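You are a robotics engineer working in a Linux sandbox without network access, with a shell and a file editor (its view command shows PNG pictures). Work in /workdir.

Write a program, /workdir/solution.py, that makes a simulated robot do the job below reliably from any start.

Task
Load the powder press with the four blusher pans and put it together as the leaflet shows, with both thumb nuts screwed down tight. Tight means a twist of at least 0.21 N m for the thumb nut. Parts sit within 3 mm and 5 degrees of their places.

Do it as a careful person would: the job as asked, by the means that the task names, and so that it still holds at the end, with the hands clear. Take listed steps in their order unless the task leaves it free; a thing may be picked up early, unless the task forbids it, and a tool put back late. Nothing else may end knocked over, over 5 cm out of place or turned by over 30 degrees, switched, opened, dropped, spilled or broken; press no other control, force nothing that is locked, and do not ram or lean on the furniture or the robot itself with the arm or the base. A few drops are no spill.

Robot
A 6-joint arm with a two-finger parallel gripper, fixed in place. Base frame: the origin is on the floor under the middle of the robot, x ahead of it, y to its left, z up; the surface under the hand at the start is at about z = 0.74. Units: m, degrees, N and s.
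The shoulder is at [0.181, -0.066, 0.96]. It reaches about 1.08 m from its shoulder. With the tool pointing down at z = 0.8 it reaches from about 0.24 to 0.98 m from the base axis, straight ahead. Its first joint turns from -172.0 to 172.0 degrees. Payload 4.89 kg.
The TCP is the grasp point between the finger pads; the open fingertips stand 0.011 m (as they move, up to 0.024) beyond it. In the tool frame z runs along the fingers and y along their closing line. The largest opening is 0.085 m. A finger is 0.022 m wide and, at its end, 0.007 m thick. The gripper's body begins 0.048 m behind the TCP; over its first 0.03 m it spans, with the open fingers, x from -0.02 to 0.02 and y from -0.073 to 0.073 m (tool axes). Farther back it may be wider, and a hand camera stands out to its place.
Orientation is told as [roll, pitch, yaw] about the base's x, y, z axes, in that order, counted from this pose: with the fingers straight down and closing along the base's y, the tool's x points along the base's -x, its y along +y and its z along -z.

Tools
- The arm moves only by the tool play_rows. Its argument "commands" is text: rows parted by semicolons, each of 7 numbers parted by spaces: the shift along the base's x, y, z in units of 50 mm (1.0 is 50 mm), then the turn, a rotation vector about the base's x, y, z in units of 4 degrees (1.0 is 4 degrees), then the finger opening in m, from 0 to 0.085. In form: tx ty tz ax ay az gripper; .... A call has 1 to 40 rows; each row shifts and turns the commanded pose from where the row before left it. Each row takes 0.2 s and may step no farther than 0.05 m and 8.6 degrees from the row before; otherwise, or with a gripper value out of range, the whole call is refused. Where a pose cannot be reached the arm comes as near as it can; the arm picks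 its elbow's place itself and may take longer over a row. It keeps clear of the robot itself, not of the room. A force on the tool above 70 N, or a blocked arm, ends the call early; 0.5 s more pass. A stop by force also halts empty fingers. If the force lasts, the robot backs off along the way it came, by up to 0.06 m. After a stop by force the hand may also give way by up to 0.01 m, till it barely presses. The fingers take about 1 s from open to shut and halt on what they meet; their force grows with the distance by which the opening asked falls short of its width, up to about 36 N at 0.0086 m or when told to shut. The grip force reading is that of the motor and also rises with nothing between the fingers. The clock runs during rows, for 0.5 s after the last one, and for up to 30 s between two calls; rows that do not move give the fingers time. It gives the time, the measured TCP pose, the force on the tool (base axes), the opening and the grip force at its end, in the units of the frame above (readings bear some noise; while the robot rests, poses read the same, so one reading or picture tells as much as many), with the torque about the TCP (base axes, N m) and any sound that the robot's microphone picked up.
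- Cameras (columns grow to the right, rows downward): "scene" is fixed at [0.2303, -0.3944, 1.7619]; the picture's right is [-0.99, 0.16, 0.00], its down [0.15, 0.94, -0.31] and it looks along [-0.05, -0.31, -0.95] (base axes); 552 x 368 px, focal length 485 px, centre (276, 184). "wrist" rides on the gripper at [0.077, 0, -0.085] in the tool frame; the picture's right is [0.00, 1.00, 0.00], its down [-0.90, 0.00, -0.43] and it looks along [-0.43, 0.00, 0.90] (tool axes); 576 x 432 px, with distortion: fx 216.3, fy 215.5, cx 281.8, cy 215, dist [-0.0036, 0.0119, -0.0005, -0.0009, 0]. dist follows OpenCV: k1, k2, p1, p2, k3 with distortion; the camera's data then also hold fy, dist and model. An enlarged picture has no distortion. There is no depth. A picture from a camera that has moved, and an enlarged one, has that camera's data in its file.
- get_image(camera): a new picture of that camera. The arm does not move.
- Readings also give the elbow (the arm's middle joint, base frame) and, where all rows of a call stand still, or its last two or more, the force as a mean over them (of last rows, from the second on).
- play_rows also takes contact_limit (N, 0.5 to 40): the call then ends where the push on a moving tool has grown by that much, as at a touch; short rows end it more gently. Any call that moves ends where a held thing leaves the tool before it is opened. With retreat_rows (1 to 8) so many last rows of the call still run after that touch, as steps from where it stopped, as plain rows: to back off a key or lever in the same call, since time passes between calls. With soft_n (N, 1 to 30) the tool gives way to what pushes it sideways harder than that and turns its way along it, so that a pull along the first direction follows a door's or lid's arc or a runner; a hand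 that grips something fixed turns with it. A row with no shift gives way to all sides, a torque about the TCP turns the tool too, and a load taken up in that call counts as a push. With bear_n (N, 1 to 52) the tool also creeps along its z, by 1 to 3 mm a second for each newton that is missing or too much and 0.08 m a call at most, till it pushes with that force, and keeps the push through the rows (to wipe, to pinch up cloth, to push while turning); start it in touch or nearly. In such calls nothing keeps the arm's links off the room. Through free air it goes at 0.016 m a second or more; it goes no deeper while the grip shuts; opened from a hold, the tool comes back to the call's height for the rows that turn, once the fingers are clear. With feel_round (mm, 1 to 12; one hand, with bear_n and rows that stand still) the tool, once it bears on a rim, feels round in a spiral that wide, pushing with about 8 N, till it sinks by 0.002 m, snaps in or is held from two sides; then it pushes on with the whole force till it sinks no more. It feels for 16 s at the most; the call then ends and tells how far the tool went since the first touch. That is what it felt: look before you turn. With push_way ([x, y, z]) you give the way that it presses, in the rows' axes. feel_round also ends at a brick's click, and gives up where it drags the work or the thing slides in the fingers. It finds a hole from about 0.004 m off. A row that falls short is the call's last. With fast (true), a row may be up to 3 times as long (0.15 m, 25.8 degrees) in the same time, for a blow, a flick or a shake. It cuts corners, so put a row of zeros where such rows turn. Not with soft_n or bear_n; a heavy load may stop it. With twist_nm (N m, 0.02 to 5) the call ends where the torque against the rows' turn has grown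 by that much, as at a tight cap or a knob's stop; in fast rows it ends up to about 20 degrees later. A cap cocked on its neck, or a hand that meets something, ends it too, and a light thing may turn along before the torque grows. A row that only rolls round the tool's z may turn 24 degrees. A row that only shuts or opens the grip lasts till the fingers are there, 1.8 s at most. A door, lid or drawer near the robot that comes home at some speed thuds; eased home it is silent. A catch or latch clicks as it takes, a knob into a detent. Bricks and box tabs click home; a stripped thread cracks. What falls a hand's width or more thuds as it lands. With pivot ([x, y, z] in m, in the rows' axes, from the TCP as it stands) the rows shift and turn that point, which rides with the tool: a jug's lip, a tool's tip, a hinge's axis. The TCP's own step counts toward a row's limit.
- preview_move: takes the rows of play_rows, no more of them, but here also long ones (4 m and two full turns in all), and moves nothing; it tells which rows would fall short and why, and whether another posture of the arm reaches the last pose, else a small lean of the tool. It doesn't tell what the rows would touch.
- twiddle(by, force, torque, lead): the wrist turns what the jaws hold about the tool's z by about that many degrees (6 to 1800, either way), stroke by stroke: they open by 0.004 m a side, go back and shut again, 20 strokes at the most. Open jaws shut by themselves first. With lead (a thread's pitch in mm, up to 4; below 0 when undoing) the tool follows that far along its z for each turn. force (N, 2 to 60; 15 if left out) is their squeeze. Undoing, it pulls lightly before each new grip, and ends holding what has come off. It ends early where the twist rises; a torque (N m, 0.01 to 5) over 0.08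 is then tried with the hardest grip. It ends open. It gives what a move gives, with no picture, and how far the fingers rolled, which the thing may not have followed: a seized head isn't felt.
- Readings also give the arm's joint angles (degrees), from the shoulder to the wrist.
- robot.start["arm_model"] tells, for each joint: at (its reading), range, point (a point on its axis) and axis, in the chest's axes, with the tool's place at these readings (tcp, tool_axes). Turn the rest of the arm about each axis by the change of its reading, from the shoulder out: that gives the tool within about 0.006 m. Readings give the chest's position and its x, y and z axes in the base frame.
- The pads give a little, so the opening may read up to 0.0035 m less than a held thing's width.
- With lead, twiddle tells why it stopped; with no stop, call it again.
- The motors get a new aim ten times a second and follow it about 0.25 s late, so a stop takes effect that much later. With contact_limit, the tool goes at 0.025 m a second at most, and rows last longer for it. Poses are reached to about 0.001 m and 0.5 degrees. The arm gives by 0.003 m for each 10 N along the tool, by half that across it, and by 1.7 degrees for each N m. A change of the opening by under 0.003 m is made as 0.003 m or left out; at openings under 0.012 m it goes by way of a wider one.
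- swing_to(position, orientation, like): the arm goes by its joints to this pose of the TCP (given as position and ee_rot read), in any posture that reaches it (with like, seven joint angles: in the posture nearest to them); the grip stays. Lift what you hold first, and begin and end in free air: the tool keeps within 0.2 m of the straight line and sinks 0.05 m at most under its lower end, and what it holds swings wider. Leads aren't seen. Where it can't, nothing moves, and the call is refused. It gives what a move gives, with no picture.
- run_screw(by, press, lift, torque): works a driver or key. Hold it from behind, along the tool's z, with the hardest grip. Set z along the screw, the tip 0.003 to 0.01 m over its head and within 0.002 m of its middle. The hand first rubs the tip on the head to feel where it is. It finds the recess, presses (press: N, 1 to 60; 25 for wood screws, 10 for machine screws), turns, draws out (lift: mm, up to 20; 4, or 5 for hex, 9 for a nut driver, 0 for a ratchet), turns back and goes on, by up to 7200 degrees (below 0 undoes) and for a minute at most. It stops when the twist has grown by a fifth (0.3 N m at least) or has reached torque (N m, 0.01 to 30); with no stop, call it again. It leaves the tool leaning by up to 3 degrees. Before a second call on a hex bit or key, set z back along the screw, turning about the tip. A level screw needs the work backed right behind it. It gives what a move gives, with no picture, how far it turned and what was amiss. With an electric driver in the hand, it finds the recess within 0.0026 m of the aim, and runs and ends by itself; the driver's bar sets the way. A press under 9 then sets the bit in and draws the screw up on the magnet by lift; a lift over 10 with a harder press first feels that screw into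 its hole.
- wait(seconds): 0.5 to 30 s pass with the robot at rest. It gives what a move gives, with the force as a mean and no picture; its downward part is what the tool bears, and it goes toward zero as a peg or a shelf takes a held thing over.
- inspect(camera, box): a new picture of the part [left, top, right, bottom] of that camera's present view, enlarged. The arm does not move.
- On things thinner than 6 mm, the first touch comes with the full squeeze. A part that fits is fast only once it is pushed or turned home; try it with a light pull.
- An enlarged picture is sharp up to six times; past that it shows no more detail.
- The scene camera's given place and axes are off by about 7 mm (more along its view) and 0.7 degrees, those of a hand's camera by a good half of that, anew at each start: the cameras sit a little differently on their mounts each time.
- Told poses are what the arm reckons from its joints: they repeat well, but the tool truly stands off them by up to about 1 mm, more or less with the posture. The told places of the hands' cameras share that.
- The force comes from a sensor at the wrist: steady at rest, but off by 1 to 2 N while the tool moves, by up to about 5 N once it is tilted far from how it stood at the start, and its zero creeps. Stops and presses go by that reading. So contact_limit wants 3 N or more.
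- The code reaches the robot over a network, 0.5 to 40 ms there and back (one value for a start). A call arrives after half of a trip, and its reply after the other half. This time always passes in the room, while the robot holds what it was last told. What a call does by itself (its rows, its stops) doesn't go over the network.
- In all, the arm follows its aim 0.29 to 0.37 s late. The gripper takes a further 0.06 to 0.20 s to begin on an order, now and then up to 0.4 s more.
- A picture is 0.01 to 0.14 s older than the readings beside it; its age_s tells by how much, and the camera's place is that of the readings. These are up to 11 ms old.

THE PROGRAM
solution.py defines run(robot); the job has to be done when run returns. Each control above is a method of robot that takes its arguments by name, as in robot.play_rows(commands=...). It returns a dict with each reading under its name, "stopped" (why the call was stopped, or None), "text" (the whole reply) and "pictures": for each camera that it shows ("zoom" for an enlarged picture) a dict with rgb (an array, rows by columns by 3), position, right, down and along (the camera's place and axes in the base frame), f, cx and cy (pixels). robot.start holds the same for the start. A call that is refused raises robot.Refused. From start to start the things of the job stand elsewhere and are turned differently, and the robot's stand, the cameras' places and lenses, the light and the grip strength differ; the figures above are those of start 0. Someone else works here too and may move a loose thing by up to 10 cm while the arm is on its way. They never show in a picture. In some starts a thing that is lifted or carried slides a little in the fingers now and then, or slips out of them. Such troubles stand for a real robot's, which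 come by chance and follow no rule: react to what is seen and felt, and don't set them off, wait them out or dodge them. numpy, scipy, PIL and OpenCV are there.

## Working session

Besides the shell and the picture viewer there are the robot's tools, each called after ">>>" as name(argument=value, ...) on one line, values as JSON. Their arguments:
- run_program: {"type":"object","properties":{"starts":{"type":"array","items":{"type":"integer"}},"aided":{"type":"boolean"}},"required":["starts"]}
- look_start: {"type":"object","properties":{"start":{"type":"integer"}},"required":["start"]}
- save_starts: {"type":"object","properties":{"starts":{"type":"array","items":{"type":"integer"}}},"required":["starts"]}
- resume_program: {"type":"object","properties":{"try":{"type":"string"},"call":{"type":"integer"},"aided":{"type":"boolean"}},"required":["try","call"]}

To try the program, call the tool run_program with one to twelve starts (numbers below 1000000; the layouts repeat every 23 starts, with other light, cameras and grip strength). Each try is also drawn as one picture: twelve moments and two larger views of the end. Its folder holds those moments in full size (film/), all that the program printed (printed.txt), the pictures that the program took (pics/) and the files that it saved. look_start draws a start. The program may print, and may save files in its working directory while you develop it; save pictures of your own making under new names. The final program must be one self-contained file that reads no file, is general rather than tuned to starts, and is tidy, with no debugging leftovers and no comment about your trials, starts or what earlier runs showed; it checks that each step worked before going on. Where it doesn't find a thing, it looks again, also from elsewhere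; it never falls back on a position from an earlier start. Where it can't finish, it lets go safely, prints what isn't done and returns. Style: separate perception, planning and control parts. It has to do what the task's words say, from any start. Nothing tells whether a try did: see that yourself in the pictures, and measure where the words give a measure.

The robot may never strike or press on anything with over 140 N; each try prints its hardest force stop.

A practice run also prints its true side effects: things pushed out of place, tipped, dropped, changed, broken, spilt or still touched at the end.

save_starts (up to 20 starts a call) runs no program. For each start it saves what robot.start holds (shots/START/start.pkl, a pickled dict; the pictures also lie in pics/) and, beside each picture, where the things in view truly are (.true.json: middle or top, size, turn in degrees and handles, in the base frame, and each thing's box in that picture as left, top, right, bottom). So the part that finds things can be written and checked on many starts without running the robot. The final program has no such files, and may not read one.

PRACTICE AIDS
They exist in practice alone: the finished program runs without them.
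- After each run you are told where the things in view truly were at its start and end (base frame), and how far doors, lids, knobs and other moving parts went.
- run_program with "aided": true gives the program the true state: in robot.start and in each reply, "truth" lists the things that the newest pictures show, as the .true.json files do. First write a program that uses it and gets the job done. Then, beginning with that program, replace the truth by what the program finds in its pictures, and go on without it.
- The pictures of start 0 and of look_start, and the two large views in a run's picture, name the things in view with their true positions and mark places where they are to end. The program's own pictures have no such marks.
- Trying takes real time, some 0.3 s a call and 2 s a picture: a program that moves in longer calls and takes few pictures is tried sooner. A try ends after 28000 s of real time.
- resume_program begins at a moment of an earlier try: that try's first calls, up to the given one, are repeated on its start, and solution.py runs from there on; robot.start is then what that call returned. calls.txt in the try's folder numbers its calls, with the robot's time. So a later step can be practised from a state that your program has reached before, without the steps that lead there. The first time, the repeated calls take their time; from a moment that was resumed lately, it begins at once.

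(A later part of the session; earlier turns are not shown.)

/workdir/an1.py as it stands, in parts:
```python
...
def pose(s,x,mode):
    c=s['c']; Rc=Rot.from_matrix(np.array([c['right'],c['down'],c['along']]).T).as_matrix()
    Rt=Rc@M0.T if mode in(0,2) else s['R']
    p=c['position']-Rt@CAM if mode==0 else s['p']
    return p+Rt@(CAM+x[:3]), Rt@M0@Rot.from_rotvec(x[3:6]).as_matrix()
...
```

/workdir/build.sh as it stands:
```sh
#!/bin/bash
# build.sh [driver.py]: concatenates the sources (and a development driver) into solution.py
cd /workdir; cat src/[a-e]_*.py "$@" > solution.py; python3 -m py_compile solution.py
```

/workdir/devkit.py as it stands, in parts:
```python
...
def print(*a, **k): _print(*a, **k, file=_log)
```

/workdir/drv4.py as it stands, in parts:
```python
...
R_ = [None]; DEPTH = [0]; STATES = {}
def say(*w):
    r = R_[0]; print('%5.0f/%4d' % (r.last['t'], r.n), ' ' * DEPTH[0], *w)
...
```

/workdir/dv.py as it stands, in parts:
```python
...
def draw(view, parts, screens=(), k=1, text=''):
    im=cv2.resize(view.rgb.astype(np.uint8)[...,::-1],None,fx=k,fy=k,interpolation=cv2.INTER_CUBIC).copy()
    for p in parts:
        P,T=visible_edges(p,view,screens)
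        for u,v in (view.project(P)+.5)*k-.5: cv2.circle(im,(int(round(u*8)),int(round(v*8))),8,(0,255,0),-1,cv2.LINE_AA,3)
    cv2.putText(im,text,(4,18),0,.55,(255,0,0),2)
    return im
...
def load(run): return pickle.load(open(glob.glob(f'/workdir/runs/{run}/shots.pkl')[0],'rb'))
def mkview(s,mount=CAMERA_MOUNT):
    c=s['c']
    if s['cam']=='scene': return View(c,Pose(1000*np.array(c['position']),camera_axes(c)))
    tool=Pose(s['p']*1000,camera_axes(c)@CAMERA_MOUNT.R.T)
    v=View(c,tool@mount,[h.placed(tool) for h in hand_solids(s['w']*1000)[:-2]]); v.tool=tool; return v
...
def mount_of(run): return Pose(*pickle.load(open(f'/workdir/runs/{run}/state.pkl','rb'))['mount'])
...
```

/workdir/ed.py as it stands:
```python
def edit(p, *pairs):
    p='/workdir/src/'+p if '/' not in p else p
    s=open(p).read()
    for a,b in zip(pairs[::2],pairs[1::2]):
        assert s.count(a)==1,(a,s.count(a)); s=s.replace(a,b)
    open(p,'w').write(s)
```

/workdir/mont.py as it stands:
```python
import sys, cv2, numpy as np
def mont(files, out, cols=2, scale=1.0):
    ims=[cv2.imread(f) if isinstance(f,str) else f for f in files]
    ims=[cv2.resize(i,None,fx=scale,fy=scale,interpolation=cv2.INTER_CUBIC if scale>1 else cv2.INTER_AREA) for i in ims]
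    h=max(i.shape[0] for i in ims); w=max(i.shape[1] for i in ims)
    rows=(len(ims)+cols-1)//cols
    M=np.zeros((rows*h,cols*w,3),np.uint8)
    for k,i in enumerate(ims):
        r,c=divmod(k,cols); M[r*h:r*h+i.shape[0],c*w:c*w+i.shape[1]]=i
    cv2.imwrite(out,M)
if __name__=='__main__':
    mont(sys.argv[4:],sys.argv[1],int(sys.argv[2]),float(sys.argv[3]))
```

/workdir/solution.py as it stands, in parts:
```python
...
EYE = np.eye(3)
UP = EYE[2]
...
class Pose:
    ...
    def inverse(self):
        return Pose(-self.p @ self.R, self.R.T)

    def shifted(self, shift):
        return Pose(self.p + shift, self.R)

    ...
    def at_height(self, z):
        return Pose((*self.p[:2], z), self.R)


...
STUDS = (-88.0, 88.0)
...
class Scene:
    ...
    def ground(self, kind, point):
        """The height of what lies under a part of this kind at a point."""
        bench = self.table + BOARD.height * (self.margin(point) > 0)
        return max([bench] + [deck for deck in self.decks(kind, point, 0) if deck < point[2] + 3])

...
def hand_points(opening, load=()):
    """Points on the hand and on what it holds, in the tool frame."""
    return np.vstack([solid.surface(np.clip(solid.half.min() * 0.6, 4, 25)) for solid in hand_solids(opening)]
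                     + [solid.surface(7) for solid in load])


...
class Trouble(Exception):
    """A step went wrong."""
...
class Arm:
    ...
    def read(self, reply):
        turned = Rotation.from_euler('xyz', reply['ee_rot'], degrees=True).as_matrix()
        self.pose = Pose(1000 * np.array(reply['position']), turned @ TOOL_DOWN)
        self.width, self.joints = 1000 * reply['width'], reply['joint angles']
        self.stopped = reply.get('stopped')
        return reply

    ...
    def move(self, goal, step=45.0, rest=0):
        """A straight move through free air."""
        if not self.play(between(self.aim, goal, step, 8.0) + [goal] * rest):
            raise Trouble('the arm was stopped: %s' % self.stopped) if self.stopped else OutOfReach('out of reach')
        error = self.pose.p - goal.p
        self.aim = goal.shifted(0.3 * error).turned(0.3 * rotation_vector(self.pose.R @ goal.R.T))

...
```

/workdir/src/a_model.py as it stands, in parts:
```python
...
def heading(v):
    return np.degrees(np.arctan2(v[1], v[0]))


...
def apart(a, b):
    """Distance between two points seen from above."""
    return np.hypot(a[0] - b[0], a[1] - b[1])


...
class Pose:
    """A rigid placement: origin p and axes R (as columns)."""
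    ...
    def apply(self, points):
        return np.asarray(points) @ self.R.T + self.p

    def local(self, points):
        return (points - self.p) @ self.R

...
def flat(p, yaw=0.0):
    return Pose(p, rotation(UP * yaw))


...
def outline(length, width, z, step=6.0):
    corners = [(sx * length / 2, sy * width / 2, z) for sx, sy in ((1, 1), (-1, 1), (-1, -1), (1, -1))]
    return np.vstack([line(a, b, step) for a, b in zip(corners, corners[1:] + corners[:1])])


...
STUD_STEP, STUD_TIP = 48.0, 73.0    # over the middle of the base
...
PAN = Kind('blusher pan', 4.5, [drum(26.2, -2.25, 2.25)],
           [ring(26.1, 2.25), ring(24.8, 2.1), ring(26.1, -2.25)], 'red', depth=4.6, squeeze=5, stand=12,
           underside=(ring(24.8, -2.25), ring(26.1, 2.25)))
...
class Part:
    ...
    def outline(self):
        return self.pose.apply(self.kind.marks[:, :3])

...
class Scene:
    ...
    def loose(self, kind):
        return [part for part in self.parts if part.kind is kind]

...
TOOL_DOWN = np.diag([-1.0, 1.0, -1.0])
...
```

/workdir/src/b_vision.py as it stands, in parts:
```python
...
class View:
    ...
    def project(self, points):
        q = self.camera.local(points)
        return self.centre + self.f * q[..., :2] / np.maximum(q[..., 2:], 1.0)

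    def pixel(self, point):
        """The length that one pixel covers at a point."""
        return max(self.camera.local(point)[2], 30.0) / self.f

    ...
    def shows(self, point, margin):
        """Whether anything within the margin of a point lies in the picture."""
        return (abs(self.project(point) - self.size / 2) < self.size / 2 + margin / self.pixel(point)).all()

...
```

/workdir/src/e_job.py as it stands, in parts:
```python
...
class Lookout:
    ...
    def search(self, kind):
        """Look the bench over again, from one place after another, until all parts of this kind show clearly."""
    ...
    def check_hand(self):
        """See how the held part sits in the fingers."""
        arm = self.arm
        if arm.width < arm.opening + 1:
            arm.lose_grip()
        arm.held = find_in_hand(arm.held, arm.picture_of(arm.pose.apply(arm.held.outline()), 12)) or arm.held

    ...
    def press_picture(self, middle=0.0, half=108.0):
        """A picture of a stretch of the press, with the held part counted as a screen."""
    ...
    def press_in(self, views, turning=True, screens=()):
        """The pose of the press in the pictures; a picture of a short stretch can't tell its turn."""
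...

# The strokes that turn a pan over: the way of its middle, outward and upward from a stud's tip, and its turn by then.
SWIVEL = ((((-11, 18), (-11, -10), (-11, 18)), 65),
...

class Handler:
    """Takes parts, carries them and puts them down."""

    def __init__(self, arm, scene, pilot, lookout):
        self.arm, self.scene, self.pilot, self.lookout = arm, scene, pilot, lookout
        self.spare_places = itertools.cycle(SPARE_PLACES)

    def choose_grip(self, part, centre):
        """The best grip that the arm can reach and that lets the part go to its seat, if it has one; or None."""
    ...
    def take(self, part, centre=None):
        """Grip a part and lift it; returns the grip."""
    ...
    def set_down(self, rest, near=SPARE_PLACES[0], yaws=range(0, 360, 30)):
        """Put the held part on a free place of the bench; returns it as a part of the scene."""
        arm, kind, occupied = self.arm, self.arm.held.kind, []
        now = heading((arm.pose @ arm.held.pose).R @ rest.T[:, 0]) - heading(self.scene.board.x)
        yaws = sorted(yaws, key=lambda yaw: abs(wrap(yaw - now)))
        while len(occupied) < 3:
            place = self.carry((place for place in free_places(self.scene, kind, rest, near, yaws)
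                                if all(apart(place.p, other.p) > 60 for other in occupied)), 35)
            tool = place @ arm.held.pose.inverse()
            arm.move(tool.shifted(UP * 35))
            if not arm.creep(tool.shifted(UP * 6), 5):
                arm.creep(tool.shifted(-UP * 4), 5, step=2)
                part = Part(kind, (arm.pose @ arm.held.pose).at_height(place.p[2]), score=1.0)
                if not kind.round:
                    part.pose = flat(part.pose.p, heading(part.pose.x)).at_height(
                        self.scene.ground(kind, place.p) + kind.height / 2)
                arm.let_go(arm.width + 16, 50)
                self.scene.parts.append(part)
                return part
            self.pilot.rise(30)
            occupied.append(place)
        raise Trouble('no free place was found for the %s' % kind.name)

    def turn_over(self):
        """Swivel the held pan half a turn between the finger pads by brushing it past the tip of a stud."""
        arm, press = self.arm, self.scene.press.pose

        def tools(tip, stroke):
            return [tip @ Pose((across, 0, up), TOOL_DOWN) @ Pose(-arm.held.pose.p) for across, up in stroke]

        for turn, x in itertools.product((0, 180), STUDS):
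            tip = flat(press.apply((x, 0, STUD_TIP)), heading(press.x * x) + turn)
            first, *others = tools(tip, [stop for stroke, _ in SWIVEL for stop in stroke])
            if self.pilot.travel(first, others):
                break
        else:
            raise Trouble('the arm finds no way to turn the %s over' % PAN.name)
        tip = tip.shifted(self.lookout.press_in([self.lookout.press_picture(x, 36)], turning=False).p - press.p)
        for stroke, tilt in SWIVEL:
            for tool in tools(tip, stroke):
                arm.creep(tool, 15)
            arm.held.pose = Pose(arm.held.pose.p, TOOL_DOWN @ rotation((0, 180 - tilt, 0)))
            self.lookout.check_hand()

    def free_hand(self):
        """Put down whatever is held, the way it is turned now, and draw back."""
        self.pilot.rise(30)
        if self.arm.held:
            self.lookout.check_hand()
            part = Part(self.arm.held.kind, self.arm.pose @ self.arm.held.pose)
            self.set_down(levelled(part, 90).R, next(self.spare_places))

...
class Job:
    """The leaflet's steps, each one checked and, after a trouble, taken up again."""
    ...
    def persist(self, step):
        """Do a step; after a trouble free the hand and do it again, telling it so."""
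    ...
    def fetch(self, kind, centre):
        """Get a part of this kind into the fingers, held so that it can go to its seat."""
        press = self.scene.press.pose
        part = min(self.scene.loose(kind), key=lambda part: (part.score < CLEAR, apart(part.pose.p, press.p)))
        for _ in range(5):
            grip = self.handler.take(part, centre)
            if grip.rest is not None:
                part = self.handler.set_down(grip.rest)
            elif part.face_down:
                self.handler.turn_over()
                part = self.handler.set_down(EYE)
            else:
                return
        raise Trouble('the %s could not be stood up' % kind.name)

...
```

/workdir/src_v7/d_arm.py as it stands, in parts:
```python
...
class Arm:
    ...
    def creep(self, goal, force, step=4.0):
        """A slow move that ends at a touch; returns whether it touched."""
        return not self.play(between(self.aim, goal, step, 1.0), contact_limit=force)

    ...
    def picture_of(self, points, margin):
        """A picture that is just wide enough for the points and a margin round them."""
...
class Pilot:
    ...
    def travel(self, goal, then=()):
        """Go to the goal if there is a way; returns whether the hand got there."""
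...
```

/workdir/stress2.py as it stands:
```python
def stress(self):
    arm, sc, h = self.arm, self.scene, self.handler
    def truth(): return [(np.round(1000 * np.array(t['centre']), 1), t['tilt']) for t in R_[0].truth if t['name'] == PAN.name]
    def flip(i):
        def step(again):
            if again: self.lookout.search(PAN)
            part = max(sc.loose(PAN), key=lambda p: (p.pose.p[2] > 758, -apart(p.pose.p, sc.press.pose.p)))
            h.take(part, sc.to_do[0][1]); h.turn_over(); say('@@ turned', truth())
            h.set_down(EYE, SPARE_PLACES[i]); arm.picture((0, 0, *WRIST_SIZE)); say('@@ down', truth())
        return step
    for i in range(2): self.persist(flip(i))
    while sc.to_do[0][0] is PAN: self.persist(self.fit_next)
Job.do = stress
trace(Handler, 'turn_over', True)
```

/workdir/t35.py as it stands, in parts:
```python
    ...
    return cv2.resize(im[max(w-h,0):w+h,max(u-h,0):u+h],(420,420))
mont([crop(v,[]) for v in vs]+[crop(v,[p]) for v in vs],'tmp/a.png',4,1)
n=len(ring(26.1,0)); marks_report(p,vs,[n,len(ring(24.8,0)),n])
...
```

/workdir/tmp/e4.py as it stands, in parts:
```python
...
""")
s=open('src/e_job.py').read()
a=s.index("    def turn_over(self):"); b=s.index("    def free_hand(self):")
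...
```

```bash
cd /workdir && cat > stress3.py <<'E'


def stress(self):
    arm, sc, h = self.arm, self.scene, self.handler
    def truth():
        arm.picture_of(arm.pose.apply(arm.held.outline()), 12)
        t = min((t for t in R_[0].truth if t['name'] == PAN.name), key=lambda t: np.linalg.norm(1000 * np.array(t['centre']) - arm.pose.p))
        return arm.pose.local(1000 * np.array(t['centre'])), t['tilt']
    def step(again):
        if again: self.lookout.search(PAN)
        part = max(sc.loose(PAN), key=lambda p: (p.pose.p[2] > 758, -apart(p.pose.p, sc.press.pose.p)))
        h.take(part, sc.to_do[0][1]); say('@@', truth())
        press = sc.press.pose; x = -88; tip = flat(press.apply((x, 0, STUD_TIP)), heading(press.x * x))
        P = Pose(-arm.held.pose.p); T = lambda a, u: tip @ Pose((a, 0, u), TOOL_DOWN) @ P
        self.pilot.travel(T(-11, 18))
        for seq in ([(-11, 0), (-11, -5), (-11, -10), (-11, 18), (22, 18), (22, 4), (6, 4), (0, 4), (-5, 4), (-10, 4), (-10, 0), (-10, 18)],
                    [(-11, -3), (-11, -10), (-11, 18), (22, 18), (22, 2), (0, 2), (-5, 2), (-10, 2), (-10, -2), (-10, 18)]):
            for a, u in seq:
                arm.creep(T(a, u), 15); say('@@', a, u, truth())
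    self.persist(step)
Job.do = stress
Job.leave = lambda self: None
E
./build.sh devkit.py drv4.py tmp/res.py stress3.py
```

```text
(no output)
```

>>> resume_program(try="026_start142", call=203, aided=true)

```text
start 142: the program ran to its end; ended at 309 s after 64 calls; force stops 0; side effects: press pan3 is still touched; picture: runs/039_start142/film.png
truly, at the start (base frame, m): press base middle [0.19, -0.646, 0.788], turned -101.0 degrees; nest plate middle [0.405, -0.807, 0.761], turned 180.0 degrees; guide plate middle [-0.045, -0.807, 0.765], turned 180.0 degrees; pressure bar middle [0.18, -0.842, 0.765], turned 180.0 degrees; blusher pan middle [0.48, -0.732, 0.764], turned -180.0 degrees; punch middle [-0.067, -0.54, 0.755], turned -81.0 degrees; blusher pan middle [0.428, -0.732, 0.764], turned 180.0 degrees; punch middle [-0.135, -0.569, 0.752], turned -179.0 degrees; blusher pan middle [0.376, -0.732, 0.764], turned 180.0 degrees; punch middle [0.087, -0.731, 0.764], turned 20.0 degrees; blusher pan middle [0.324, -0.732, 0.764], turned 180.0 degrees; punch middle [0.085, -0.679, 0.764], turned -36.0 degrees; stop sleeve middle [0.409, -0.541, 0.75], turned 114.0 degrees; thick washer middle [0.388, -0.657, 0.763], turned 180.0 degrees; stop sleeve middle [-0.139, -0.717, 0.759], turned -46.0 degrees; thick washer middle [-0.028, -0.657, 0.763], turned 180.0 degrees
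truly, at the end (base frame, m): press base middle [0.17, -0.542, 0.78], turned -180.0 degrees; nest plate middle [0.17, -0.542, 0.758], turned -180.0 degrees; guide plate middle [-0.045, -0.807, 0.765], turned 180.0 degrees; pressure bar middle [0.18, -0.842, 0.765], turned 180.0 degrees; blusher pan middle [0.48, -0.732, 0.764], turned 180.0 degrees; punch middle [-0.067, -0.54, 0.755], turned -81.0 degrees; blusher pan middle [0.428, -0.732, 0.764], turned 180.0 degrees; punch middle [-0.135, -0.569, 0.752], turned -179.0 degrees; blusher pan middle [0.376, -0.732, 0.764], turned 180.0 degrees; punch middle [0.087, -0.731, 0.764], turned 20.0 degrees; blusher pan middle [0.089, -0.543, 0.845], turned 171.0 degrees; punch middle [0.085, -0.679, 0.764], turned -36.0 degrees; stop sleeve middle [0.409, -0.541, 0.75], turned 114.0 degrees; thick washer middle [0.388, -0.657, 0.763], turned 180.0 degrees; stop sleeve middle [-0.139, -0.717, 0.759], turned -46.0 degrees; thick washer middle [-0.028, -0.657, 0.763], turned 180.0 degrees
left 16 calls 64 previews 6 wall 67 []
```

```bash
cd /workdir; r=$(ls -d runs/*_start142 | tail -1); echo $r; grep -a "@@\|##\|!!\|touched True" $r/log.txt | cut -c1-200
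```

```text
runs/039_start142
  271/  18  @@ (array([ 0.66,  0.56, 20.6 ]), 1)
  275/  22  @@ -11 0 (array([ 0.46, -0.07, 20.8 ]), 3)
  276/  24  @@ -11 -5 (array([ 1.36,  0.03, 20.3 ]), 28)
  278/  26  @@ -11 -10 (array([ 0.86,  0.03, 20.4 ]), 49)
  280/  28  @@ -11 18 (array([ 1.03,  0.78, 20.4 ]), 50)
  282/  30  @@ 22 18 (array([ 1.64, -0.02, 20.3 ]), 50)
  284/  32  @@ 22 4 (array([ 1.64, -0.02, 20.9 ]), 50)
  285/  34  @@ 6 4 (array([ 0.67,  0.84, 20.59]), 90)
  286/  36  @@ 0 4 (array([ 0.52,  0.24, 20.9 ]), 126)
  288/  38  @@ -5 4 (array([-0.53,  0.63, 20.3 ]), 146)
  289/  40  @@ -10 4 (array([-1.06, -0.17, 20.7 ]), 159)
  290/  42  @@ -10 0 (array([-1.07,  0.63, 20.4 ]), 171)
  292/  44  @@ -10 18 (array([-0.87,  0.37, 20.5 ]), 171)
  294/  46  @@ -11 -3 (array([-0.57,  0.83, 19.3 ]), 174)
  295/  48  @@ -11 -10 (array([ 0.23,  0.2 , 18.3 ]), 135)
  297/  50  @@ -11 18 (array([ 0.13,  0.46, 17.8 ]), 135)
  300/  52  @@ 22 18 (array([ 0.03,  0.06, 17.8 ]), 135)
  301/  54  @@ 22 2 (array([ 0.03,  0.06, 18.3 ]), 135)
  303/  56  @@ 0 2 (array([-1.96,  0.64, 16.72]), 72)
  304/  58  @@ -5 2 (array([-2.66,  0.51, 16.72]), 49)
  305/  60  @@ -10 2 (array([-3.49,  0.8 , 16.02]), 32)
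  307/  62  @@ -10 -2 (array([-2.95,  0.67, 15.51]), 16)
  308/  64  @@ -10 18 (array([-3.18,  0.63, 15.6 ]), 16)
```

```bash
cd /workdir && cat > tmp/e5.py <<'E'
from ed import edit
s=open('src/e_job.py').read()
a=s.index("    def turn_over(self):"); b=s.index("    def free_hand(self):")
s=s[:a]+'''    def turn_over(self):
        """Swivel the held pan half a turn between the pads by brushing it past a stud's tip; returns its axes then."""
        arm, press = self.arm, self.scene.press.pose
        for turn, x in itertools.product((0, 180), STUDS):
            tip = flat(press.apply((x, 0, STUD_TIP)), heading(press.x * x) + turn)
            first, *stops = (tip @ Pose((out, 0, up), TOOL_DOWN) @ Pose(-arm.held.pose.p) for out, up in SWIVEL)
            if self.pilot.travel(first, stops):
                seen = self.lookout.press_in([self.lookout.press_picture(x, 36)], turning=False)
                for stop in stops:
                    arm.creep(stop.shifted(seen.p - press.p), 15)
                arm.held.pose = Pose(arm.held.pose.p, TOOL_DOWN)
                self.lookout.check_hand()
                return (arm.pose @ arm.held.pose).R
        raise Trouble('the arm finds no way to turn the %s over' % PAN.name)

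'''+s[b:]
a=s.index("# The strokes that turn a pan over"); b=s.index("class Handler:")
s=s[:a]+'''# The way of a pan's middle, outward and upward from a stud's tip, that raises one edge and carries the other round.
SWIVEL = ((-11, 18), (-11, -12), (-11, 18), (22, 18), (22, 1.5), (-10, 1.5), (-10, -1), (-10, 18))


'''+s[b:]
open('src/e_job.py','w').write(s)
edit('e_job.py',
"""            if grip.rest is not None:
                part = self.handler.set_down(grip.rest)
            elif part.face_down:
                self.handler.turn_over()
                part = self.handler.set_down(EYE)
            else:
                return
""",
"""            if grip.rest is None and not part.face_down:
                return
            part = self.handler.set_down(self.handler.turn_over() if grip.rest is None else grip.rest)
""",
"""            tool = place @ arm.held.pose.inverse()
            arm.move(tool.shifted(UP * 35))
""",
"""            tool, ground = place @ arm.held.pose.inverse(), self.scene.ground(kind, place.p)
            tool = tool.shifted(UP * max(ground - tool.apply(hand_points(arm.width))[:, 2].min(), 0))
            arm.move(tool.shifted(UP * 35))
""",
"""                    part.pose = flat(part.pose.p, heading(part.pose.x)).at_height(
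                        self.scene.ground(kind, place.p) + kind.height / 2)
""",
"""                    part.pose = flat(part.pose.p, heading(part.pose.x)).at_height(ground + kind.height / 2)
""")
E
PYTHONPATH=. python3 tmp/e5.py && ./build.sh && awk 'length>120' solution.py
sed -i 's/h.take(part, sc.to_do\[0\]\[1\]); h.turn_over(); say/h.take(part, sc.to_do[0][1]); rest = h.turn_over(); say/; s/h.set_down(EYE, SPARE_PLACES\[i\])/h.set_down(rest, SPARE_PLACES[i])/' stress2.py
sed -i 's/    for i in range(2): self.persist(flip(i))/    for i in range(3): self.persist(flip(i))\n    self.lookout.search(PAN)/' stress2.py
sed -i "s/trace(Handler, 'turn_over', True)/trace(Handler, 'turn_over', True, lambda s, o: str([(np.round(1000 * np.array(t['centre'])), t['tilt']) for t in R_[0].truth if t['name'] == PAN.name and t['centre'][2] > .8]))/" stress2.py; cat stress2.py
./build.sh devkit.py drv4.py tmp/res.py stress2.py
```

```text
def stress(self):
    arm, sc, h = self.arm, self.scene, self.handler
    def truth(): return [(np.round(1000 * np.array(t['centre']), 1), t['tilt']) for t in R_[0].truth if t['name'] == PAN.name]
    def flip(i):
        def step(again):
            if again: self.lookout.search(PAN)
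            part = max(sc.loose(PAN), key=lambda p: (p.pose.p[2] > 758, -apart(p.pose.p, sc.press.pose.p)))
            h.take(part, sc.to_do[0][1]); rest = h.turn_over(); say('@@ turned', truth())
            h.set_down(rest, SPARE_PLACES[i]); arm.picture((0, 0, *WRIST_SIZE)); say('@@ down', truth())
        return step
    for i in range(3): self.persist(flip(i))
    self.lookout.search(PAN)
    while sc.to_do[0][0] is PAN: self.persist(self.fit_next)
Job.do = stress
trace(Handler, 'turn_over', True, lambda s, o: str([(np.round(1000 * np.array(t['centre'])), t['tilt']) for t in R_[0].truth if t['name'] == PAN.name and t['centre'][2] > .8]))
```

>>> resume_program(try="026_start142", call=203, aided=true)

```text
start 142: the program ran to its end; ended at 1376 s after 707 calls; force stops 0; side effects: none; picture: runs/040_start142/film.png
truly, at the start (base frame, m): press base middle [0.19, -0.646, 0.788], turned -101.0 degrees; nest plate middle [0.405, -0.807, 0.761], turned 180.0 degrees; guide plate middle [-0.045, -0.807, 0.765], turned 180.0 degrees; pressure bar middle [0.18, -0.842, 0.765], turned 180.0 degrees; blusher pan middle [0.48, -0.732, 0.764], turned -180.0 degrees; punch middle [-0.067, -0.54, 0.755], turned -81.0 degrees; blusher pan middle [0.428, -0.732, 0.764], turned 180.0 degrees; punch middle [-0.135, -0.569, 0.752], turned -179.0 degrees; blusher pan middle [0.376, -0.732, 0.764], turned 180.0 degrees; punch middle [0.087, -0.731, 0.764], turned 20.0 degrees; blusher pan middle [0.324, -0.732, 0.764], turned 180.0 degrees; punch middle [0.085, -0.679, 0.764], turned -36.0 degrees; stop sleeve middle [0.409, -0.541, 0.75], turned 114.0 degrees; thick washer middle [0.388, -0.657, 0.763], turned 180.0 degrees; stop sleeve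 middle [-0.139, -0.717, 0.759], turned -46.0 degrees; thick washer middle [-0.028, -0.657, 0.763], turned 180.0 degrees
truly, at the end (base frame, m): press base middle [0.17, -0.542, 0.78], turned -180.0 degrees; nest plate middle [0.17, -0.542, 0.758], turned 180.0 degrees; guide plate middle [-0.045, -0.807, 0.765], turned 180.0 degrees; pressure bar middle [0.18, -0.842, 0.765], turned 180.0 degrees; blusher pan middle [0.187, -0.542, 0.759], turned -171.0 degrees; punch middle [-0.067, -0.54, 0.755], turned -81.0 degrees; blusher pan middle [0.116, -0.543, 0.759], turned 171.0 degrees; punch middle [-0.135, -0.569, 0.752], turned -179.0 degrees; blusher pan middle [0.142, -0.591, 0.756], turned -70.0 degrees; punch middle [0.087, -0.731, 0.764], turned 20.0 degrees; blusher pan middle [0.152, -0.542, 0.759], turned 170.0 degrees; punch middle [0.085, -0.679, 0.764], turned -36.0 degrees; stop sleeve middle [0.409, -0.541, 0.75], turned 114.0 degrees; thick washer middle [0.388, -0.657, 0.763], turned -180.0 degrees; stop sleeve middle [-0.139, -0.717, 0.759], turned -46.0 degrees; thick washer middle [-0.028, -0.657, 0.763], turned 180.0 degrees
left 13 calls 707 previews 128 wall 3979 ['the part slipped out of the fingers', 'again@3', 'the arm finds no way to take the blusher pan', 'again@4', 'no blusher pan was found', 'again@4', 'no blusher pan was found']
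```

```bash
cd /workdir && ./build.sh; r=$(ls -d runs/*_start142 | tail -1); echo $r; grep -av "creep -> touched False\|choose_grip\|press_in" $r/log.txt | cut -c1-220 | head -150
```

```text
runs/040_start142
  252/   0  take <blusher pan [ 324.68 -732.07  762.79] tilt 0.4 yaw 0.0 s 0.70 err [ 0.68 -0.07 -1.21]> (-54.0, 0, 10.25)
  258/   4   refind -> True <blusher pan [ 323.48 -731.58  763.18] tilt 0.0 yaw 0.0 s 0.91 err [-0.52  0.42 -0.82]>
  260/   8   refind -> True <blusher pan [ 323.47 -731.77  762.85] tilt 0.0 yaw 0.0 s 0.72 err [-0.53  0.23 -1.15]>
  267/  15   check_hand -> in hand [-0.5   0.1  22.67] swing 1.2 w 26.0 <blusher pan [ 322.86 -732.02  787.13] tilt 0.8 yaw 0.0 s 0.69 err [-1.14 -0.02 -1.87]>
  267/  15  turn_over
  284/  26   check_hand -> in hand [-4.07  0.02 22.32] swing 1.0 w 25.6 <blusher pan [  87.93 -541.89  838.18] tilt 1.0 yaw -179.8 s 0.47 err [-2.07  1.11 -2.82]>
  284/  26  turn_over -> [(array([  90., -543.,  841.]), 180)]
  284/  26  @@ turned [(array([ 480., -732.,  764.]), 0), (array([ 428., -732.,  764.]), 0), (array([ 376., -732.,  764.]), 0), (array([  90., -543.,  841.]), 180)]
  284/  26  set_down M (40.0, 90.0)
  286/  29   check_hand -> in hand [-4.22 -0.03 22.49] swing 0.5 w 25.6 <blusher pan [ 208.38 -646.08  785.21] tilt 0.5 yaw -179.8 s 0.49 err [-2.62 -0.08 -2.79]>
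  291/  32   creep -> touched True miss [-0.53  0.04  3.27] F [ 0.1 -0.1  1. ]
  294/  35  @@ down [(array([ 480., -732.,  764.]), 0), (array([ 428., -732.,  764.]), 0), (array([ 376., -732.,  764.]), 0), (array([ 211., -647.,  752.]), 180)]
  294/  35  take <blusher pan [ 376.68 -731.97  762.54] tilt 1.1 yaw -0.0 s 0.68 err [ 0.68  0.03 -1.46]> (-54.0, 0, 10.25)
  298/  40   refind -> True <blusher pan [ 375.43 -731.85  763.18] tilt 0.0 yaw 0.0 s 0.90 err [-0.57  0.15 -0.82]>
  300/  44   refind -> True <blusher pan [ 375.42 -732.03  763.18] tilt 0.0 yaw -0.0 s 0.76 err [-0.58 -0.03 -0.82]>
  309/  53   check_hand -> in hand [-0.8   0.1  22.69] swing 0.6 w 26.0 <blusher pan [ 374.73 -731.94  787.41] tilt 0.8 yaw -0.0 s 0.70 err [-1.27  0.06 -1.59]>
  309/  53  turn_over
  325/  64   check_hand -> in hand [-4.66  0.01 22.67] swing 0.9 w 25.6 <blusher pan [  88.64 -542.76  838.23] tilt 0.9 yaw -179.8 s 0.47 err [-2.36  0.24 -2.77]>
  325/  64  turn_over -> [(array([  91., -543.,  841.]), 179)]
  325/  64  @@ turned [(array([ 480., -732.,  764.]), 0), (array([ 428., -732.,  764.]), 0), (array([  91., -543.,  841.]), 179), (array([ 211., -647.,  752.]), 180)]
  325/  64  set_down M (130.0, 90.0)
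  328/  67   check_hand -> in hand [-4.86 -0.03 22.86] swing 0.6 w 25.6 <blusher pan [ 309.14 -645.93  785.74] tilt 0.6 yaw -179.8 s 0.51 err [-2.86  0.07 -2.26]>
  333/  70   creep -> touched True miss [ 0.24 -0.7   2.72] F [ 0.1 -0.3  0.9]
  336/  73  @@ down [(array([ 480., -732.,  764.]), 0), (array([ 428., -732.,  764.]), 0), (array([ 312., -647.,  752.]), 180), (array([ 211., -647.,  752.]), 180)]
  336/  73  take <blusher pan [ 428.8  -731.74  762.14] tilt 2.1 yaw 0.0 s 0.67 err [ 0.8   0.26 -1.86]> (-54.0, 0, 10.25)
  340/  78   refind -> True <blusher pan [ 427.19 -731.74  763.32] tilt 0.0 yaw -0.0 s 0.91 err [-0.81  0.26 -0.68]>
  342/  82   refind -> True <blusher pan [ 427.17 -731.9   762.51] tilt 0.0 yaw -0.0 s 0.76 err [-0.83  0.1  -1.49]>
  350/  89   check_hand -> in hand [-0.51  0.08 22.36] swing 0.8 w 26.0 <blusher pan [ 426.86 -731.92  787.34] tilt 0.9 yaw -0.0 s 0.70 err [-1.14  0.08 -1.66]>
  350/  89  turn_over
  367/ 100   check_hand -> in hand [-1.81  0.06 20.65] swing 8.3 w 25.6 <blusher pan [  89.96 -541.79  840.34] tilt 8.5 yaw -179.9 s 0.46 err [-1.04  0.21 -0.66]>
  367/ 100  turn_over -> [(array([  91., -542.,  841.]), 173)]
  367/ 100  @@ turned [(array([ 480., -732.,  764.]), 0), (array([  91., -542.,  841.]), 173), (array([ 312., -647.,  752.]), 180), (array([ 211., -647.,  752.]), 180)]
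  367/ 100  set_down M (-50.0, 90.0)
  370/ 104   check_hand -> in hand [-2.15  0.07 21.16] swing 7.9 w 25.6 <blusher pan [ 128.32 -646.4   787.83] tilt 8.1 yaw -179.9 s 0.48 err [-1.68  0.6  -1.17]>
  375/ 107   creep -> touched True miss [-0.5  -0.1   2.98] F [ 0.2 -0.2  0.4]
  378/ 110  @@ down [(array([ 480., -732.,  764.]), 0), (array([ 131., -647.,  752.]), 180), (array([ 312., -647.,  752.]), 180), (array([ 211., -647.,  752.]), 180)]
  378/ 110  search blusher pan
  386/ 129  search -> 
                <press base [ 169.71 -541.91  747.  ] tilt 0.0 yaw 0.2 s 1.00 err [-0.29  0.09 -1.  ] 0.2>
                <guide plate [ -45.06 -806.73  764.17] tilt 0.8 yaw 0.0 s 0.70 err [-0.06  0.27 -0.83] 0.0>
                <pressure bar [ 180.18 -841.6   764.18] tilt 0.9 yaw 0.2 s 0.70 err [ 0.18  0.4  -0.82] 0.2>
                <blusher pan [ 481.54 -731.69  761.6 ] tilt 0.4 yaw -0.0 s 0.67 err [ 1.54  0.31 -2.4 ]>
                <blusher pan [ 312.39 -646.43  751.27] tilt 179.0 yaw 0.0 s 0.55 err [ 0.39  0.57 -0.73]>
                <blusher pan [ 130.7  -646.71  751.56] tilt 180.0 yaw 0.0 s 0.54 err [-0.3   0.29 -0.44]>
                <blusher pan [ 211.01 -646.05  751.45] tilt 179.2 yaw 0.0 s 0.54 err [ 0.01  0.95 -0.55]>
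                <punch [  85.3  -678.84  764.01] tilt 0.4 yaw 0.0 s 0.62 err [0.3  0.16 0.01]>
                <punch [ -67.17 -539.66  754.73] tilt 0.6 yaw 0.0 s 0.58 err [-0.17  0.34 -0.27]>
                <punch [  87.09 -730.84  763.71] tilt 0.6 yaw -0.0 s 0.58 err [ 0.09  0.16 -0.29]>
                <punch [-135.43 -568.37  751.43] tilt 89.8 yaw 83.3 s 0.58 err [-0.43  0.63 -0.57]>
                <stop sleeve [-139.03 -717.1   758.24] tilt 0.8 yaw 0.0 s 0.68 err [-0.03 -0.1  -0.76]>
                <stop sleeve [ 408.97 -540.11  749.97] tilt 1.0 yaw 0.0 s 0.65 err [-0.03  0.89 -0.03]>
                <thick washer [ -28.24 -656.84  762.14] tilt 0.2 yaw 0.0 s 0.71 err [-0.24  0.16 -0.86]>
                <thick washer [ 388.31 -656.54  762.36] tilt 0.3 yaw -0.0 s 0.69 err [ 0.31  0.46 -0.64]>
                <thumb nut [  15.82 -704.08  757.07] tilt 1.3 yaw -0.0 s 0.75>
                <thumb nut [ 278.92 -709.59  758.14] tilt 0.7 yaw 0.0 s 0.69>
  386/ 129  === STEP 1 blusher pan  wall 224 cpu 83
  386/ 129  take <blusher pan [ 130.7  -646.71  751.56] tilt 180.0 yaw 0.0 s 0.54 err [-0.3   0.29 -0.44]> (-54.0, 0, 10.25)
  419/ 133   refind -> True <blusher pan [ 130.26 -646.71  752.29] tilt 180.0 yaw 0.0 s 0.82 err [-0.74  0.29  0.29]>
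  421/ 137   refind -> True <blusher pan [ 130.24 -646.74  752.66] tilt 180.0 yaw 0.0 s 0.80 err [-0.76  0.26  0.66]>
  434/ 150   check_hand -> in hand [ 0.18  0.1  21.99] swing 179.5 w 25.6 <blusher pan [ 129.56 -647.    777.51] tilt 179.7 yaw -0.0 s 0.66 err [-0.44 -0.    0.51]>
  434/ 150  turn_over
  451/ 162   check_hand -> in hand [-2.8   0.04 22.03] swing 1.4 w 25.6 <blusher pan [  88.31 -542.16  838.67] tilt 1.4 yaw -179.7 s 0.60 err [-1.69 -0.16 -3.33]>
  451/ 162  turn_over -> [(array([  90., -542.,  842.]), 3)]
  451/ 162  set_down M
  453/ 165   check_hand -> in hand [-3.07  0.01 21.53] swing 0.6 w 25.6 <blusher pan [ 228.93 -690.53  786.37] tilt 0.6 yaw -179.7 s 0.63 err [-2.07  0.47 -3.63]>
  458/ 168   creep -> touched True miss [-0.16 -0.2   3.92] F [0.1 0.1 0.7]
  461/ 170  take <blusher pan [ 228.8  -691.26  751.17] tilt 1.3 yaw -179.7 s 1.00 err [-2.2  -0.26 -0.83]> (-54.0, 0, 10.25)
  465/ 175   refind -> True <blusher pan [ 230.71 -691.06  751.3 ] tilt 0.0 yaw -0.0 s 0.90 err [-0.29 -0.06 -0.7 ]>
  467/ 179   refind -> True <blusher pan [ 230.76 -691.22  750.47] tilt 0.0 yaw -0.0 s 0.74 err [-0.24 -0.22 -1.53]>
  474/ 186   check_hand -> in hand [-0.67  0.1  22.59] swing 0.8 w 25.6 <blusher pan [ 230.03 -691.32  775.11] tilt 0.8 yaw 0.0 s 0.70 err [-0.97 -0.32 -1.89]>
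  474/ 186  insert (-54.0, 0, 10.25)
  478/ 191   check_hand -> in hand [-0.92  0.11 22.9 ] swing 1.2 w 25.6 <blusher pan [ 115.6  -542.07  775.09] tilt 0.4 yaw 0.0 s 0.66 err [-1.4  -0.07 -1.91]>
  481/ 194   creep -> touched True miss [-0.18  0.53  2.64] F [-0.1 -0.3  0.7]
  484/ 196  finish blusher pan (-54.0, 0, 10.25)
  491/ 206   inspect_seat -> <blusher pan [ 115.64 -542.77  757.66] tilt 2.3 yaw 0.1 s 0.72 err [-0.36  0.23 -1.34]> [-0.04 -0.6  -0.28] press <press base [ 169.68 -542.09  747.69] tilt 0.0 yaw 0.1 s 0.00 err [-0.32 -0.0
  491/ 206  finish -> True
  491/ 206  === STEP 2 blusher pan  wall 310 cpu 87
  491/ 206  take <blusher pan [ 211.01 -646.05  751.45] tilt 179.2 yaw 0.0 s 0.54 err [ 0.01  0.95 -0.55]> (-18.0, 0, 10.25)
  493/ 210   refind -> True <blusher pan [ 210.33 -646.39  752.13] tilt 180.0 yaw 0.0 s 0.82 err [-0.67  0.61  0.13]>
  495/ 214   refind -> True <blusher pan [ 210.31 -646.5   751.92] tilt 180.0 yaw 0.0 s 0.78 err [-0.69  0.5  -0.08]>
  503/ 221   check_hand -> in hand [-0.36  0.09 21.35] swing 179.4 w 25.6 <blusher pan [ 210.12 -647.09  777.35] tilt 179.6 yaw 0.0 s 0.71 err [-0.88 -0.09  0.35]>
  503/ 221  turn_over
  519/ 233   check_hand -> in hand [-3.15  0.08 22.33] swing 4.8 w 25.6 <blusher pan [  89.61 -542.04  837.38] tilt 4.7 yaw -179.9 s 0.50 err [-3.39 -0.04 -4.62]>
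  519/ 233  turn_over -> [(array([  93., -542.,  842.]), 7)]
  519/ 233  set_down M
  521/ 236   check_hand -> in hand [-1.44  0.04 20.02] swing 6.3 w 25.6 <blusher pan [ 211.53 -646.2   789.18] tilt 6.2 yaw -179.9 s 0.66 err [-1.47 -0.2  -1.82]>
  527/ 239   creep -> touched True miss [ 0.2  -0.44  4.27] F [0.4 0.2 0.7]
  530/ 241  take <blusher pan [ 208.97 -646.5   751.89] tilt 4.3 yaw -179.9 s 1.00 err [-2.03  0.5  -0.11]> (-18.0, 0, 10.25)
  533/ 246   refind -> True <blusher pan [ 210.39 -647.05  751.19] tilt 0.0 yaw 0.0 s 0.91 err [-0.61 -0.05 -0.81]>
  535/ 250   refind -> True <blusher pan [ 210.41 -647.15  751.04] tilt 0.0 yaw 0.0 s 0.82 err [-0.59 -0.15 -0.96]>
  543/ 257   check_hand -> in hand [-0.62  0.1  22.59] swing 1.0 w 25.6 <blusher pan [ 210.   -646.6   775.31] tilt 0.7 yaw 0.0 s 0.69 err [-1.    0.4  -1.69]>
  543/ 257  insert (-18.0, 0, 10.25)
  546/ 262   check_hand -> in hand [-0.84  0.11 22.86] swing 1.2 w 25.6 <blusher pan [ 151.12 -541.91  775.93] tilt 0.3 yaw -0.4 s 0.67 err [-0.88  0.09 -2.07]>
  549/ 265   creep -> touched True miss [ 0.01 -0.39  2.5 ] F [ 0.4 -0.2 -0.1]
  552/ 267  finish blusher pan (-18.0, 0, 10.25)
  557/ 275   inspect_seat -> <blusher pan [ 151.64 -541.82  757.66] tilt 2.2 yaw 0.1 s 0.67 err [-0.36  0.18 -1.34]> [ 0.04  0.28 -0.07] press <press base [ 169.59 -542.07  747.48] tilt 0.0 yaw 0.1 s 0.00 err [-0.41 -0.0
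  557/ 275  finish -> True
  557/ 275  === STEP 3 blusher pan  wall 383 cpu 91
  557/ 275  take <blusher pan [ 312.39 -646.43  751.27] tilt 179.0 yaw 0.0 s 0.55 err [ 0.39  0.57 -0.73]> (18.0, 0, 10.25)
  564/ 279   refind -> True <blusher pan [ 311.82 -646.7   752.1 ] tilt 180.0 yaw -0.0 s 0.82 err [-0.18  0.3   0.1 ]>
  566/ 283   refind -> True <blusher pan [ 311.8  -646.72  752.1 ] tilt 180.0 yaw -0.0 s 0.81 err [-0.2   0.28  0.1 ]>
  574/ 290   check_hand -> in hand [-0.66  0.12 22.47] swing 179.9 w 25.6 <blusher pan [ 312.7  -647.18  776.33] tilt 179.8 yaw -0.0 s 0.66 err [ 0.7  -0.18 -0.67]>
  574/ 290  turn_over
  579/ 293   ##  play_rows stopped in row 20: the held thing left the tool; the commanded pose is now the measured one | t: 579.4 position: [0.1271, -0.5579, 0.8536] ee_rot: [-0.1, 0.2, -152.4] contact_force: [0.7, -0.3,
  579/ 293   !! TROUBLE in travel Trouble('the part slipped out of the fingers')
  579/ 293  free_hand
  581/ 295  === STEP 3 blusher pan AGAIN wall 403 cpu 93
  590/ 323  finish blusher pan (18.0, 0, 10.25)
  610/ 330   inspect_seat -> None None press <press base [ 169.76 -542.05  747.53] tilt 0.0 yaw 0.0 s 0.00 err [-0.24 -0.05 -0.47] 0.0>
  610/ 330  finish -> False
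  610/ 330  finish blusher pan (54.0, 0, 10.25)
  615/ 337   inspect_seat -> None None press <press base [ 169.86 -542.13  747.24] tilt 0.0 yaw 0.1 s 0.00 err [-0.14 -0.13 -0.76] 0.1>
  615/ 337  finish -> False
  615/ 337  search blusher pan
  622/ 355   search_on <press base [ 169.86 -542.13  747.24] tilt 0.0 yaw 0.1 s 1.00 err [-0.14 -0.13 -0.76] 0.1> blusher pan
  660/ 363   search_on -> 
  660/ 363   search_on <guide plate [ -45.27 -806.78  764.26] tilt 0.9 yaw 0.0 s 0.70 err [-0.27  0.22 -0.74] 0.0> blusher pan
  702/ 371   search_on -> 
  702/ 371   search_on <pressure bar [ 179.93 -841.64  764.04] tilt 0.8 yaw 0.1 s 0.72 err [-0.07  0.36 -0.96] 0.1> blusher pan
  729/ 379   search_on -> 
  808/ 424  search -> 
                <press base [ 169.86 -542.13  747.24] tilt 0.0 yaw 0.1 s 1.00 err [-0.14 -0.13 -0.76] 0.1>
                <guide plate [ -45.13 -806.61  764.48] tilt 0.8 yaw 0.1 s 0.68 err [-0.13  0.39 -0.52] 0.1>
                <pressure bar [ 180.02 -841.5   764.64] tilt 0.4 yaw 0.0 s 0.66 err [ 0.02  0.5  -0.36] 0.0>
                <punch [ -67.44 -539.71  754.74] tilt 0.7 yaw 0.0 s 0.60 err [-0.44  0.29 -0.26]>
                <punch [  84.85 -678.81  763.88] tilt 0.5 yaw -0.0 s 0.58 err [-0.15  0.19 -0.12]>
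                <punch [-135.32 -568.7   751.9 ] tilt 90.6 yaw -90.5 s 0.56 err [-0.32  0.3  -0.1 ]>
                <punch [  86.87 -730.9   763.79] tilt 1.3 yaw -0.0 s 0.56 err [-0.13  0.1  -0.21]>
                <stop sleeve [ 408.69 -540.13  749.76] tilt 0.7 yaw 0.0 s 0.65 err [-0.31  0.87 -0.24]>
                <stop sleeve [-139.1  -716.88  758.47] tilt 0.6 yaw 0.0 s 0.65 err [-0.1   0.12 -0.53]>
                <thick washer [ 387.8  -656.46  762.53] tilt 0.3 yaw -0.0 s 0.71 err [-0.2   0.54 -0.47]>
                <thick washer [ -28.29 -656.85  762.39] tilt 0.4 yaw -0.0 s 0.66 err [-0.29  0.15 -0.61]>
                <thumb nut [ 278.68 -709.38  758.03] tilt 2.2 yaw -0.0 s 0.68>
                <thumb nut [  15.97 -703.79  757.55] tilt 1.7 yaw -0.0 s 0.68>
                <blusher pan [ 479.39 -731.14  763.13] tilt 1.1 yaw 0.0 s 0.60 err [-0.61  0.86 -0.87]>
                <blusher pan [  -13.55 -1065.92   749.82] tilt 132.7 yaw 0.3 s 0.41 err [-155.55 -474.92   -6.18]>
  808/ 424  take <blusher pan [ 479.39 -731.14  763.13] tilt 1.1 yaw 0.0 s 0.60 err [-0.61  0.86 -0.87]> (18.0, 0, 10.25)
  842/ 428   refind -> True <blusher pan [ 479.36 -732.11  763.33] tilt 0.0 yaw 0.0 s 0.91 err [-0.64 -0.11 -0.67]>
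  844/ 432   refind -> True <blusher pan [ 479.34 -732.08  762.79] tilt 0.0 yaw -0.0 s 0.85 err [-0.66 -0.08 -1.21]>
  852/ 439   check_hand -> in hand [-1.09  0.06 22.52] swing 1.0 w 26.0 <blusher pan [ 480.53 -731.6   786.48] tilt 1.1 yaw -0.0 s 0.55 err [ 0.53  0.4  -2.52]>
  852/ 439  insert (18.0, 0, 10.25)
  856/ 444   check_hand -> in hand [-1.26  0.13 22.84] swing 1.6 w 25.6 <blusher pan [ 188.04 -542.17  775.24] tilt 0.3 yaw -0.0 s 0.59 err [ 1.04 -0.17 -2.76]>
  859/ 447   creep -> touched True miss [0.48 0.19 2.47] F [ 0.4 -0.3  0.4]
  862/ 449  finish blusher pan (18.0, 0, 10.25)
  867/ 457   inspect_seat -> <blusher pan [ 186.98 -542.21  757.79] tilt 1.7 yaw -0.0 s 0.67 err [-0.02 -0.21 -1.21]> [-0.73 -0.16 -0.19] press <press base [ 169.71 -542.06  747.73] tilt 0.0 yaw 0.0 s 0.00 err [-0.29 -0.
  867/ 457  finish -> True
  867/ 457  === STEP 4 blusher pan  wall 1641 cpu 1142
  867/ 457  take <blusher pan [  -13.55 -1065.92   749.82] tilt 132.7 yaw 0.3 s 0.41 err [-155.55 -474.92   -6.18]> (54.0, 0, 10.25)
  867/ 457   travel -> no way to [ -13.82 -962.33  789.78] [90.15 25.   -0.  ]
  867/ 457   travel -> no way to [ -13.73 -997.76  801.63] [90.15 25.   -0.  ]
```

```bash
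cd /workdir && cat > t37.py <<'E'
exec(open('dv.py').read())
run='040_start142'; S=load(run); m=mount_of(run)
P=np.array([142,-591,756.])
ims=[]
for s in S:
    if 295<s['n']<425 and s['cam']=='wrist':
        v=mkview(s,m)
        if v.shows(P,-5) and v.pixel(P)<0.8:
            k=4; im=draw(v,[],k=k); u,w=(v.project(P)*k).astype(int); h=int(45/v.pixel(P)*k)
            c=im[max(w-h,0):w+h,max(u-h,0):u+h]; c=cv2.resize(c,(300,300)); cv2.putText(c,str(s['n']),(4,18),0,.6,(255,0,0),2); ims.append(c)
            T=[t for t in s['truth'] if t['name']=='blusher pan' and abs(t['centre'][1]+.591)<.01]
            if T: last=T
print(last,len(ims))
mont(ims[:20],'tmp/a.png',5,1)
E
python3 t37.py
```

```text
[{'name': 'blusher pan', 'centre': [0.142, -0.591, 0.756], 'size': [0.026, 0.026, 0.005], 'yaw': -70.0, 'tilt': 97, 'foot_top_z': [0.739, 0.772]}] 19
```

View /workdir/tmp/a.png

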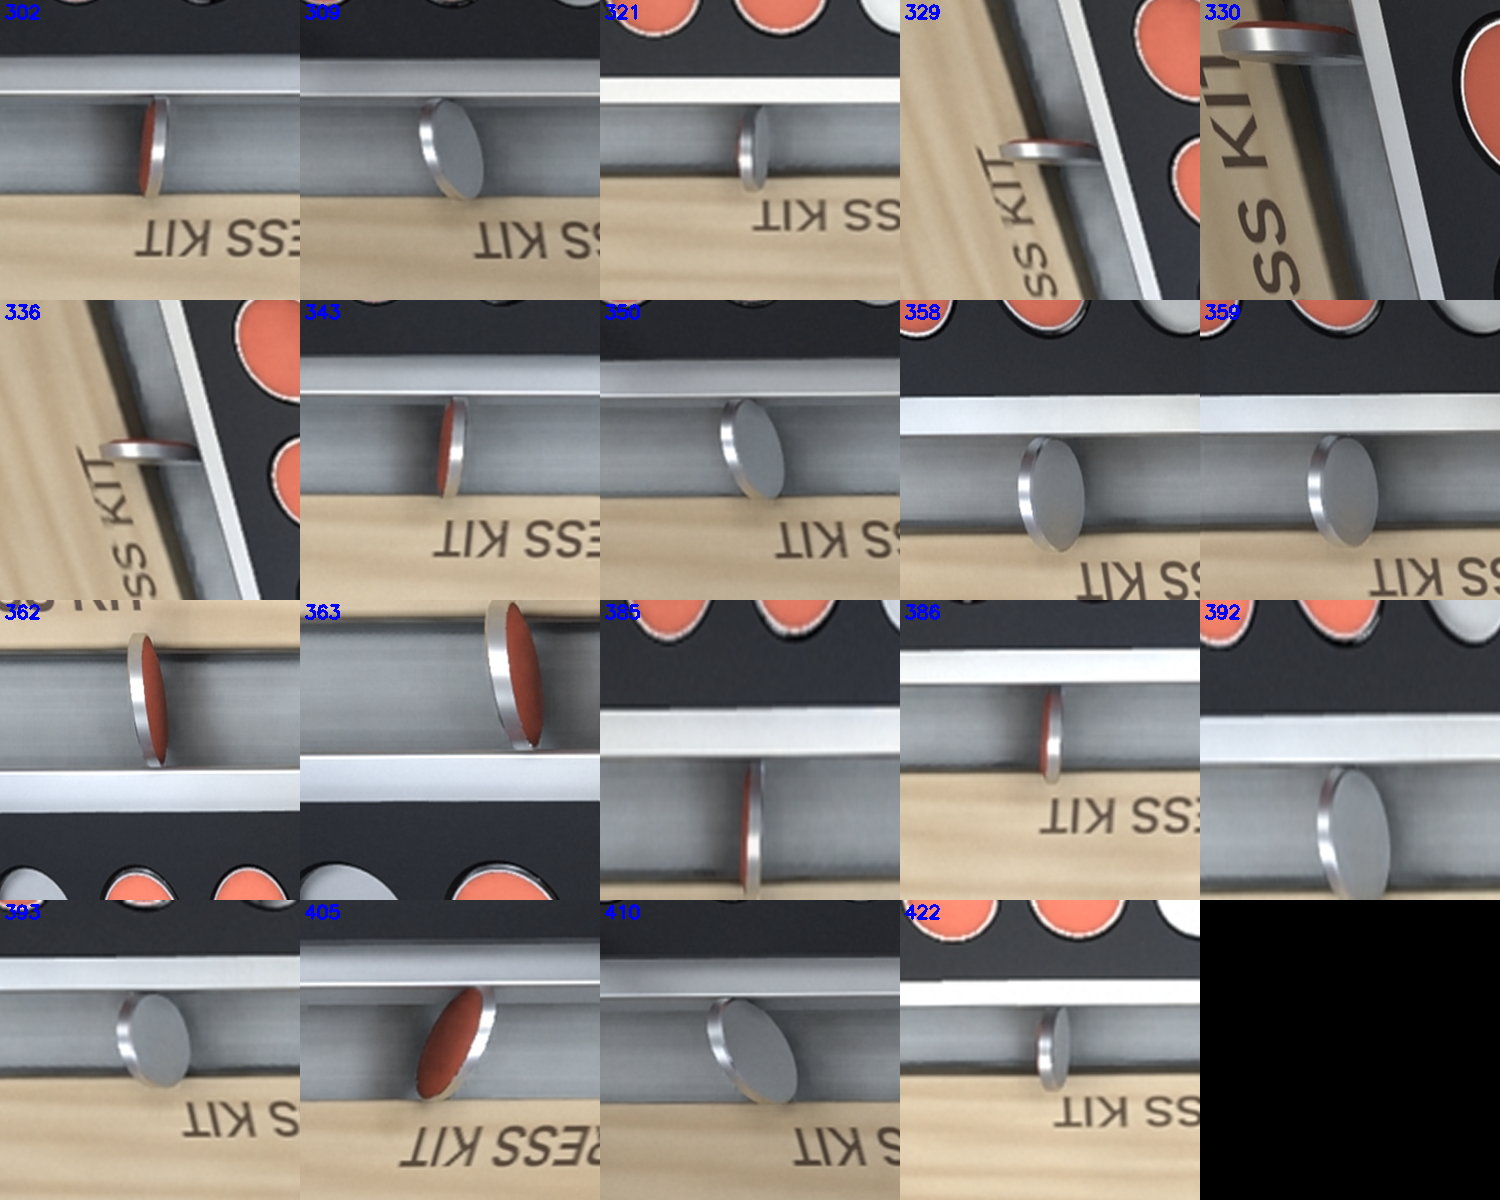

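```bash
cd /workdir && ./build.sh && rm -rf src_v8 && cp -r src src_v8 && grep -c "development\|say(" solution.py; awk 'length>120' solution.py | wc -l; python3 -m pyflakes solution.py 2>&1 | head; tail -12 solution.py
```

```text
0
0
python3.13: No module named pyflakes


def run(robot):
    job = Job(robot)
    try:
        job.do()
        print('The press is put together and both thumb nuts are tight.')
    except (Trouble, robot.Refused) as trouble:
        left = [kind.name for kind, _ in job.scene.to_do] or ['the last check of the thumb nuts']
        print('Stopped: %s. Not done: %s.' % (trouble, ', '.join(left)))
    with contextlib.suppress(robot.Refused):
        job.leave()
```

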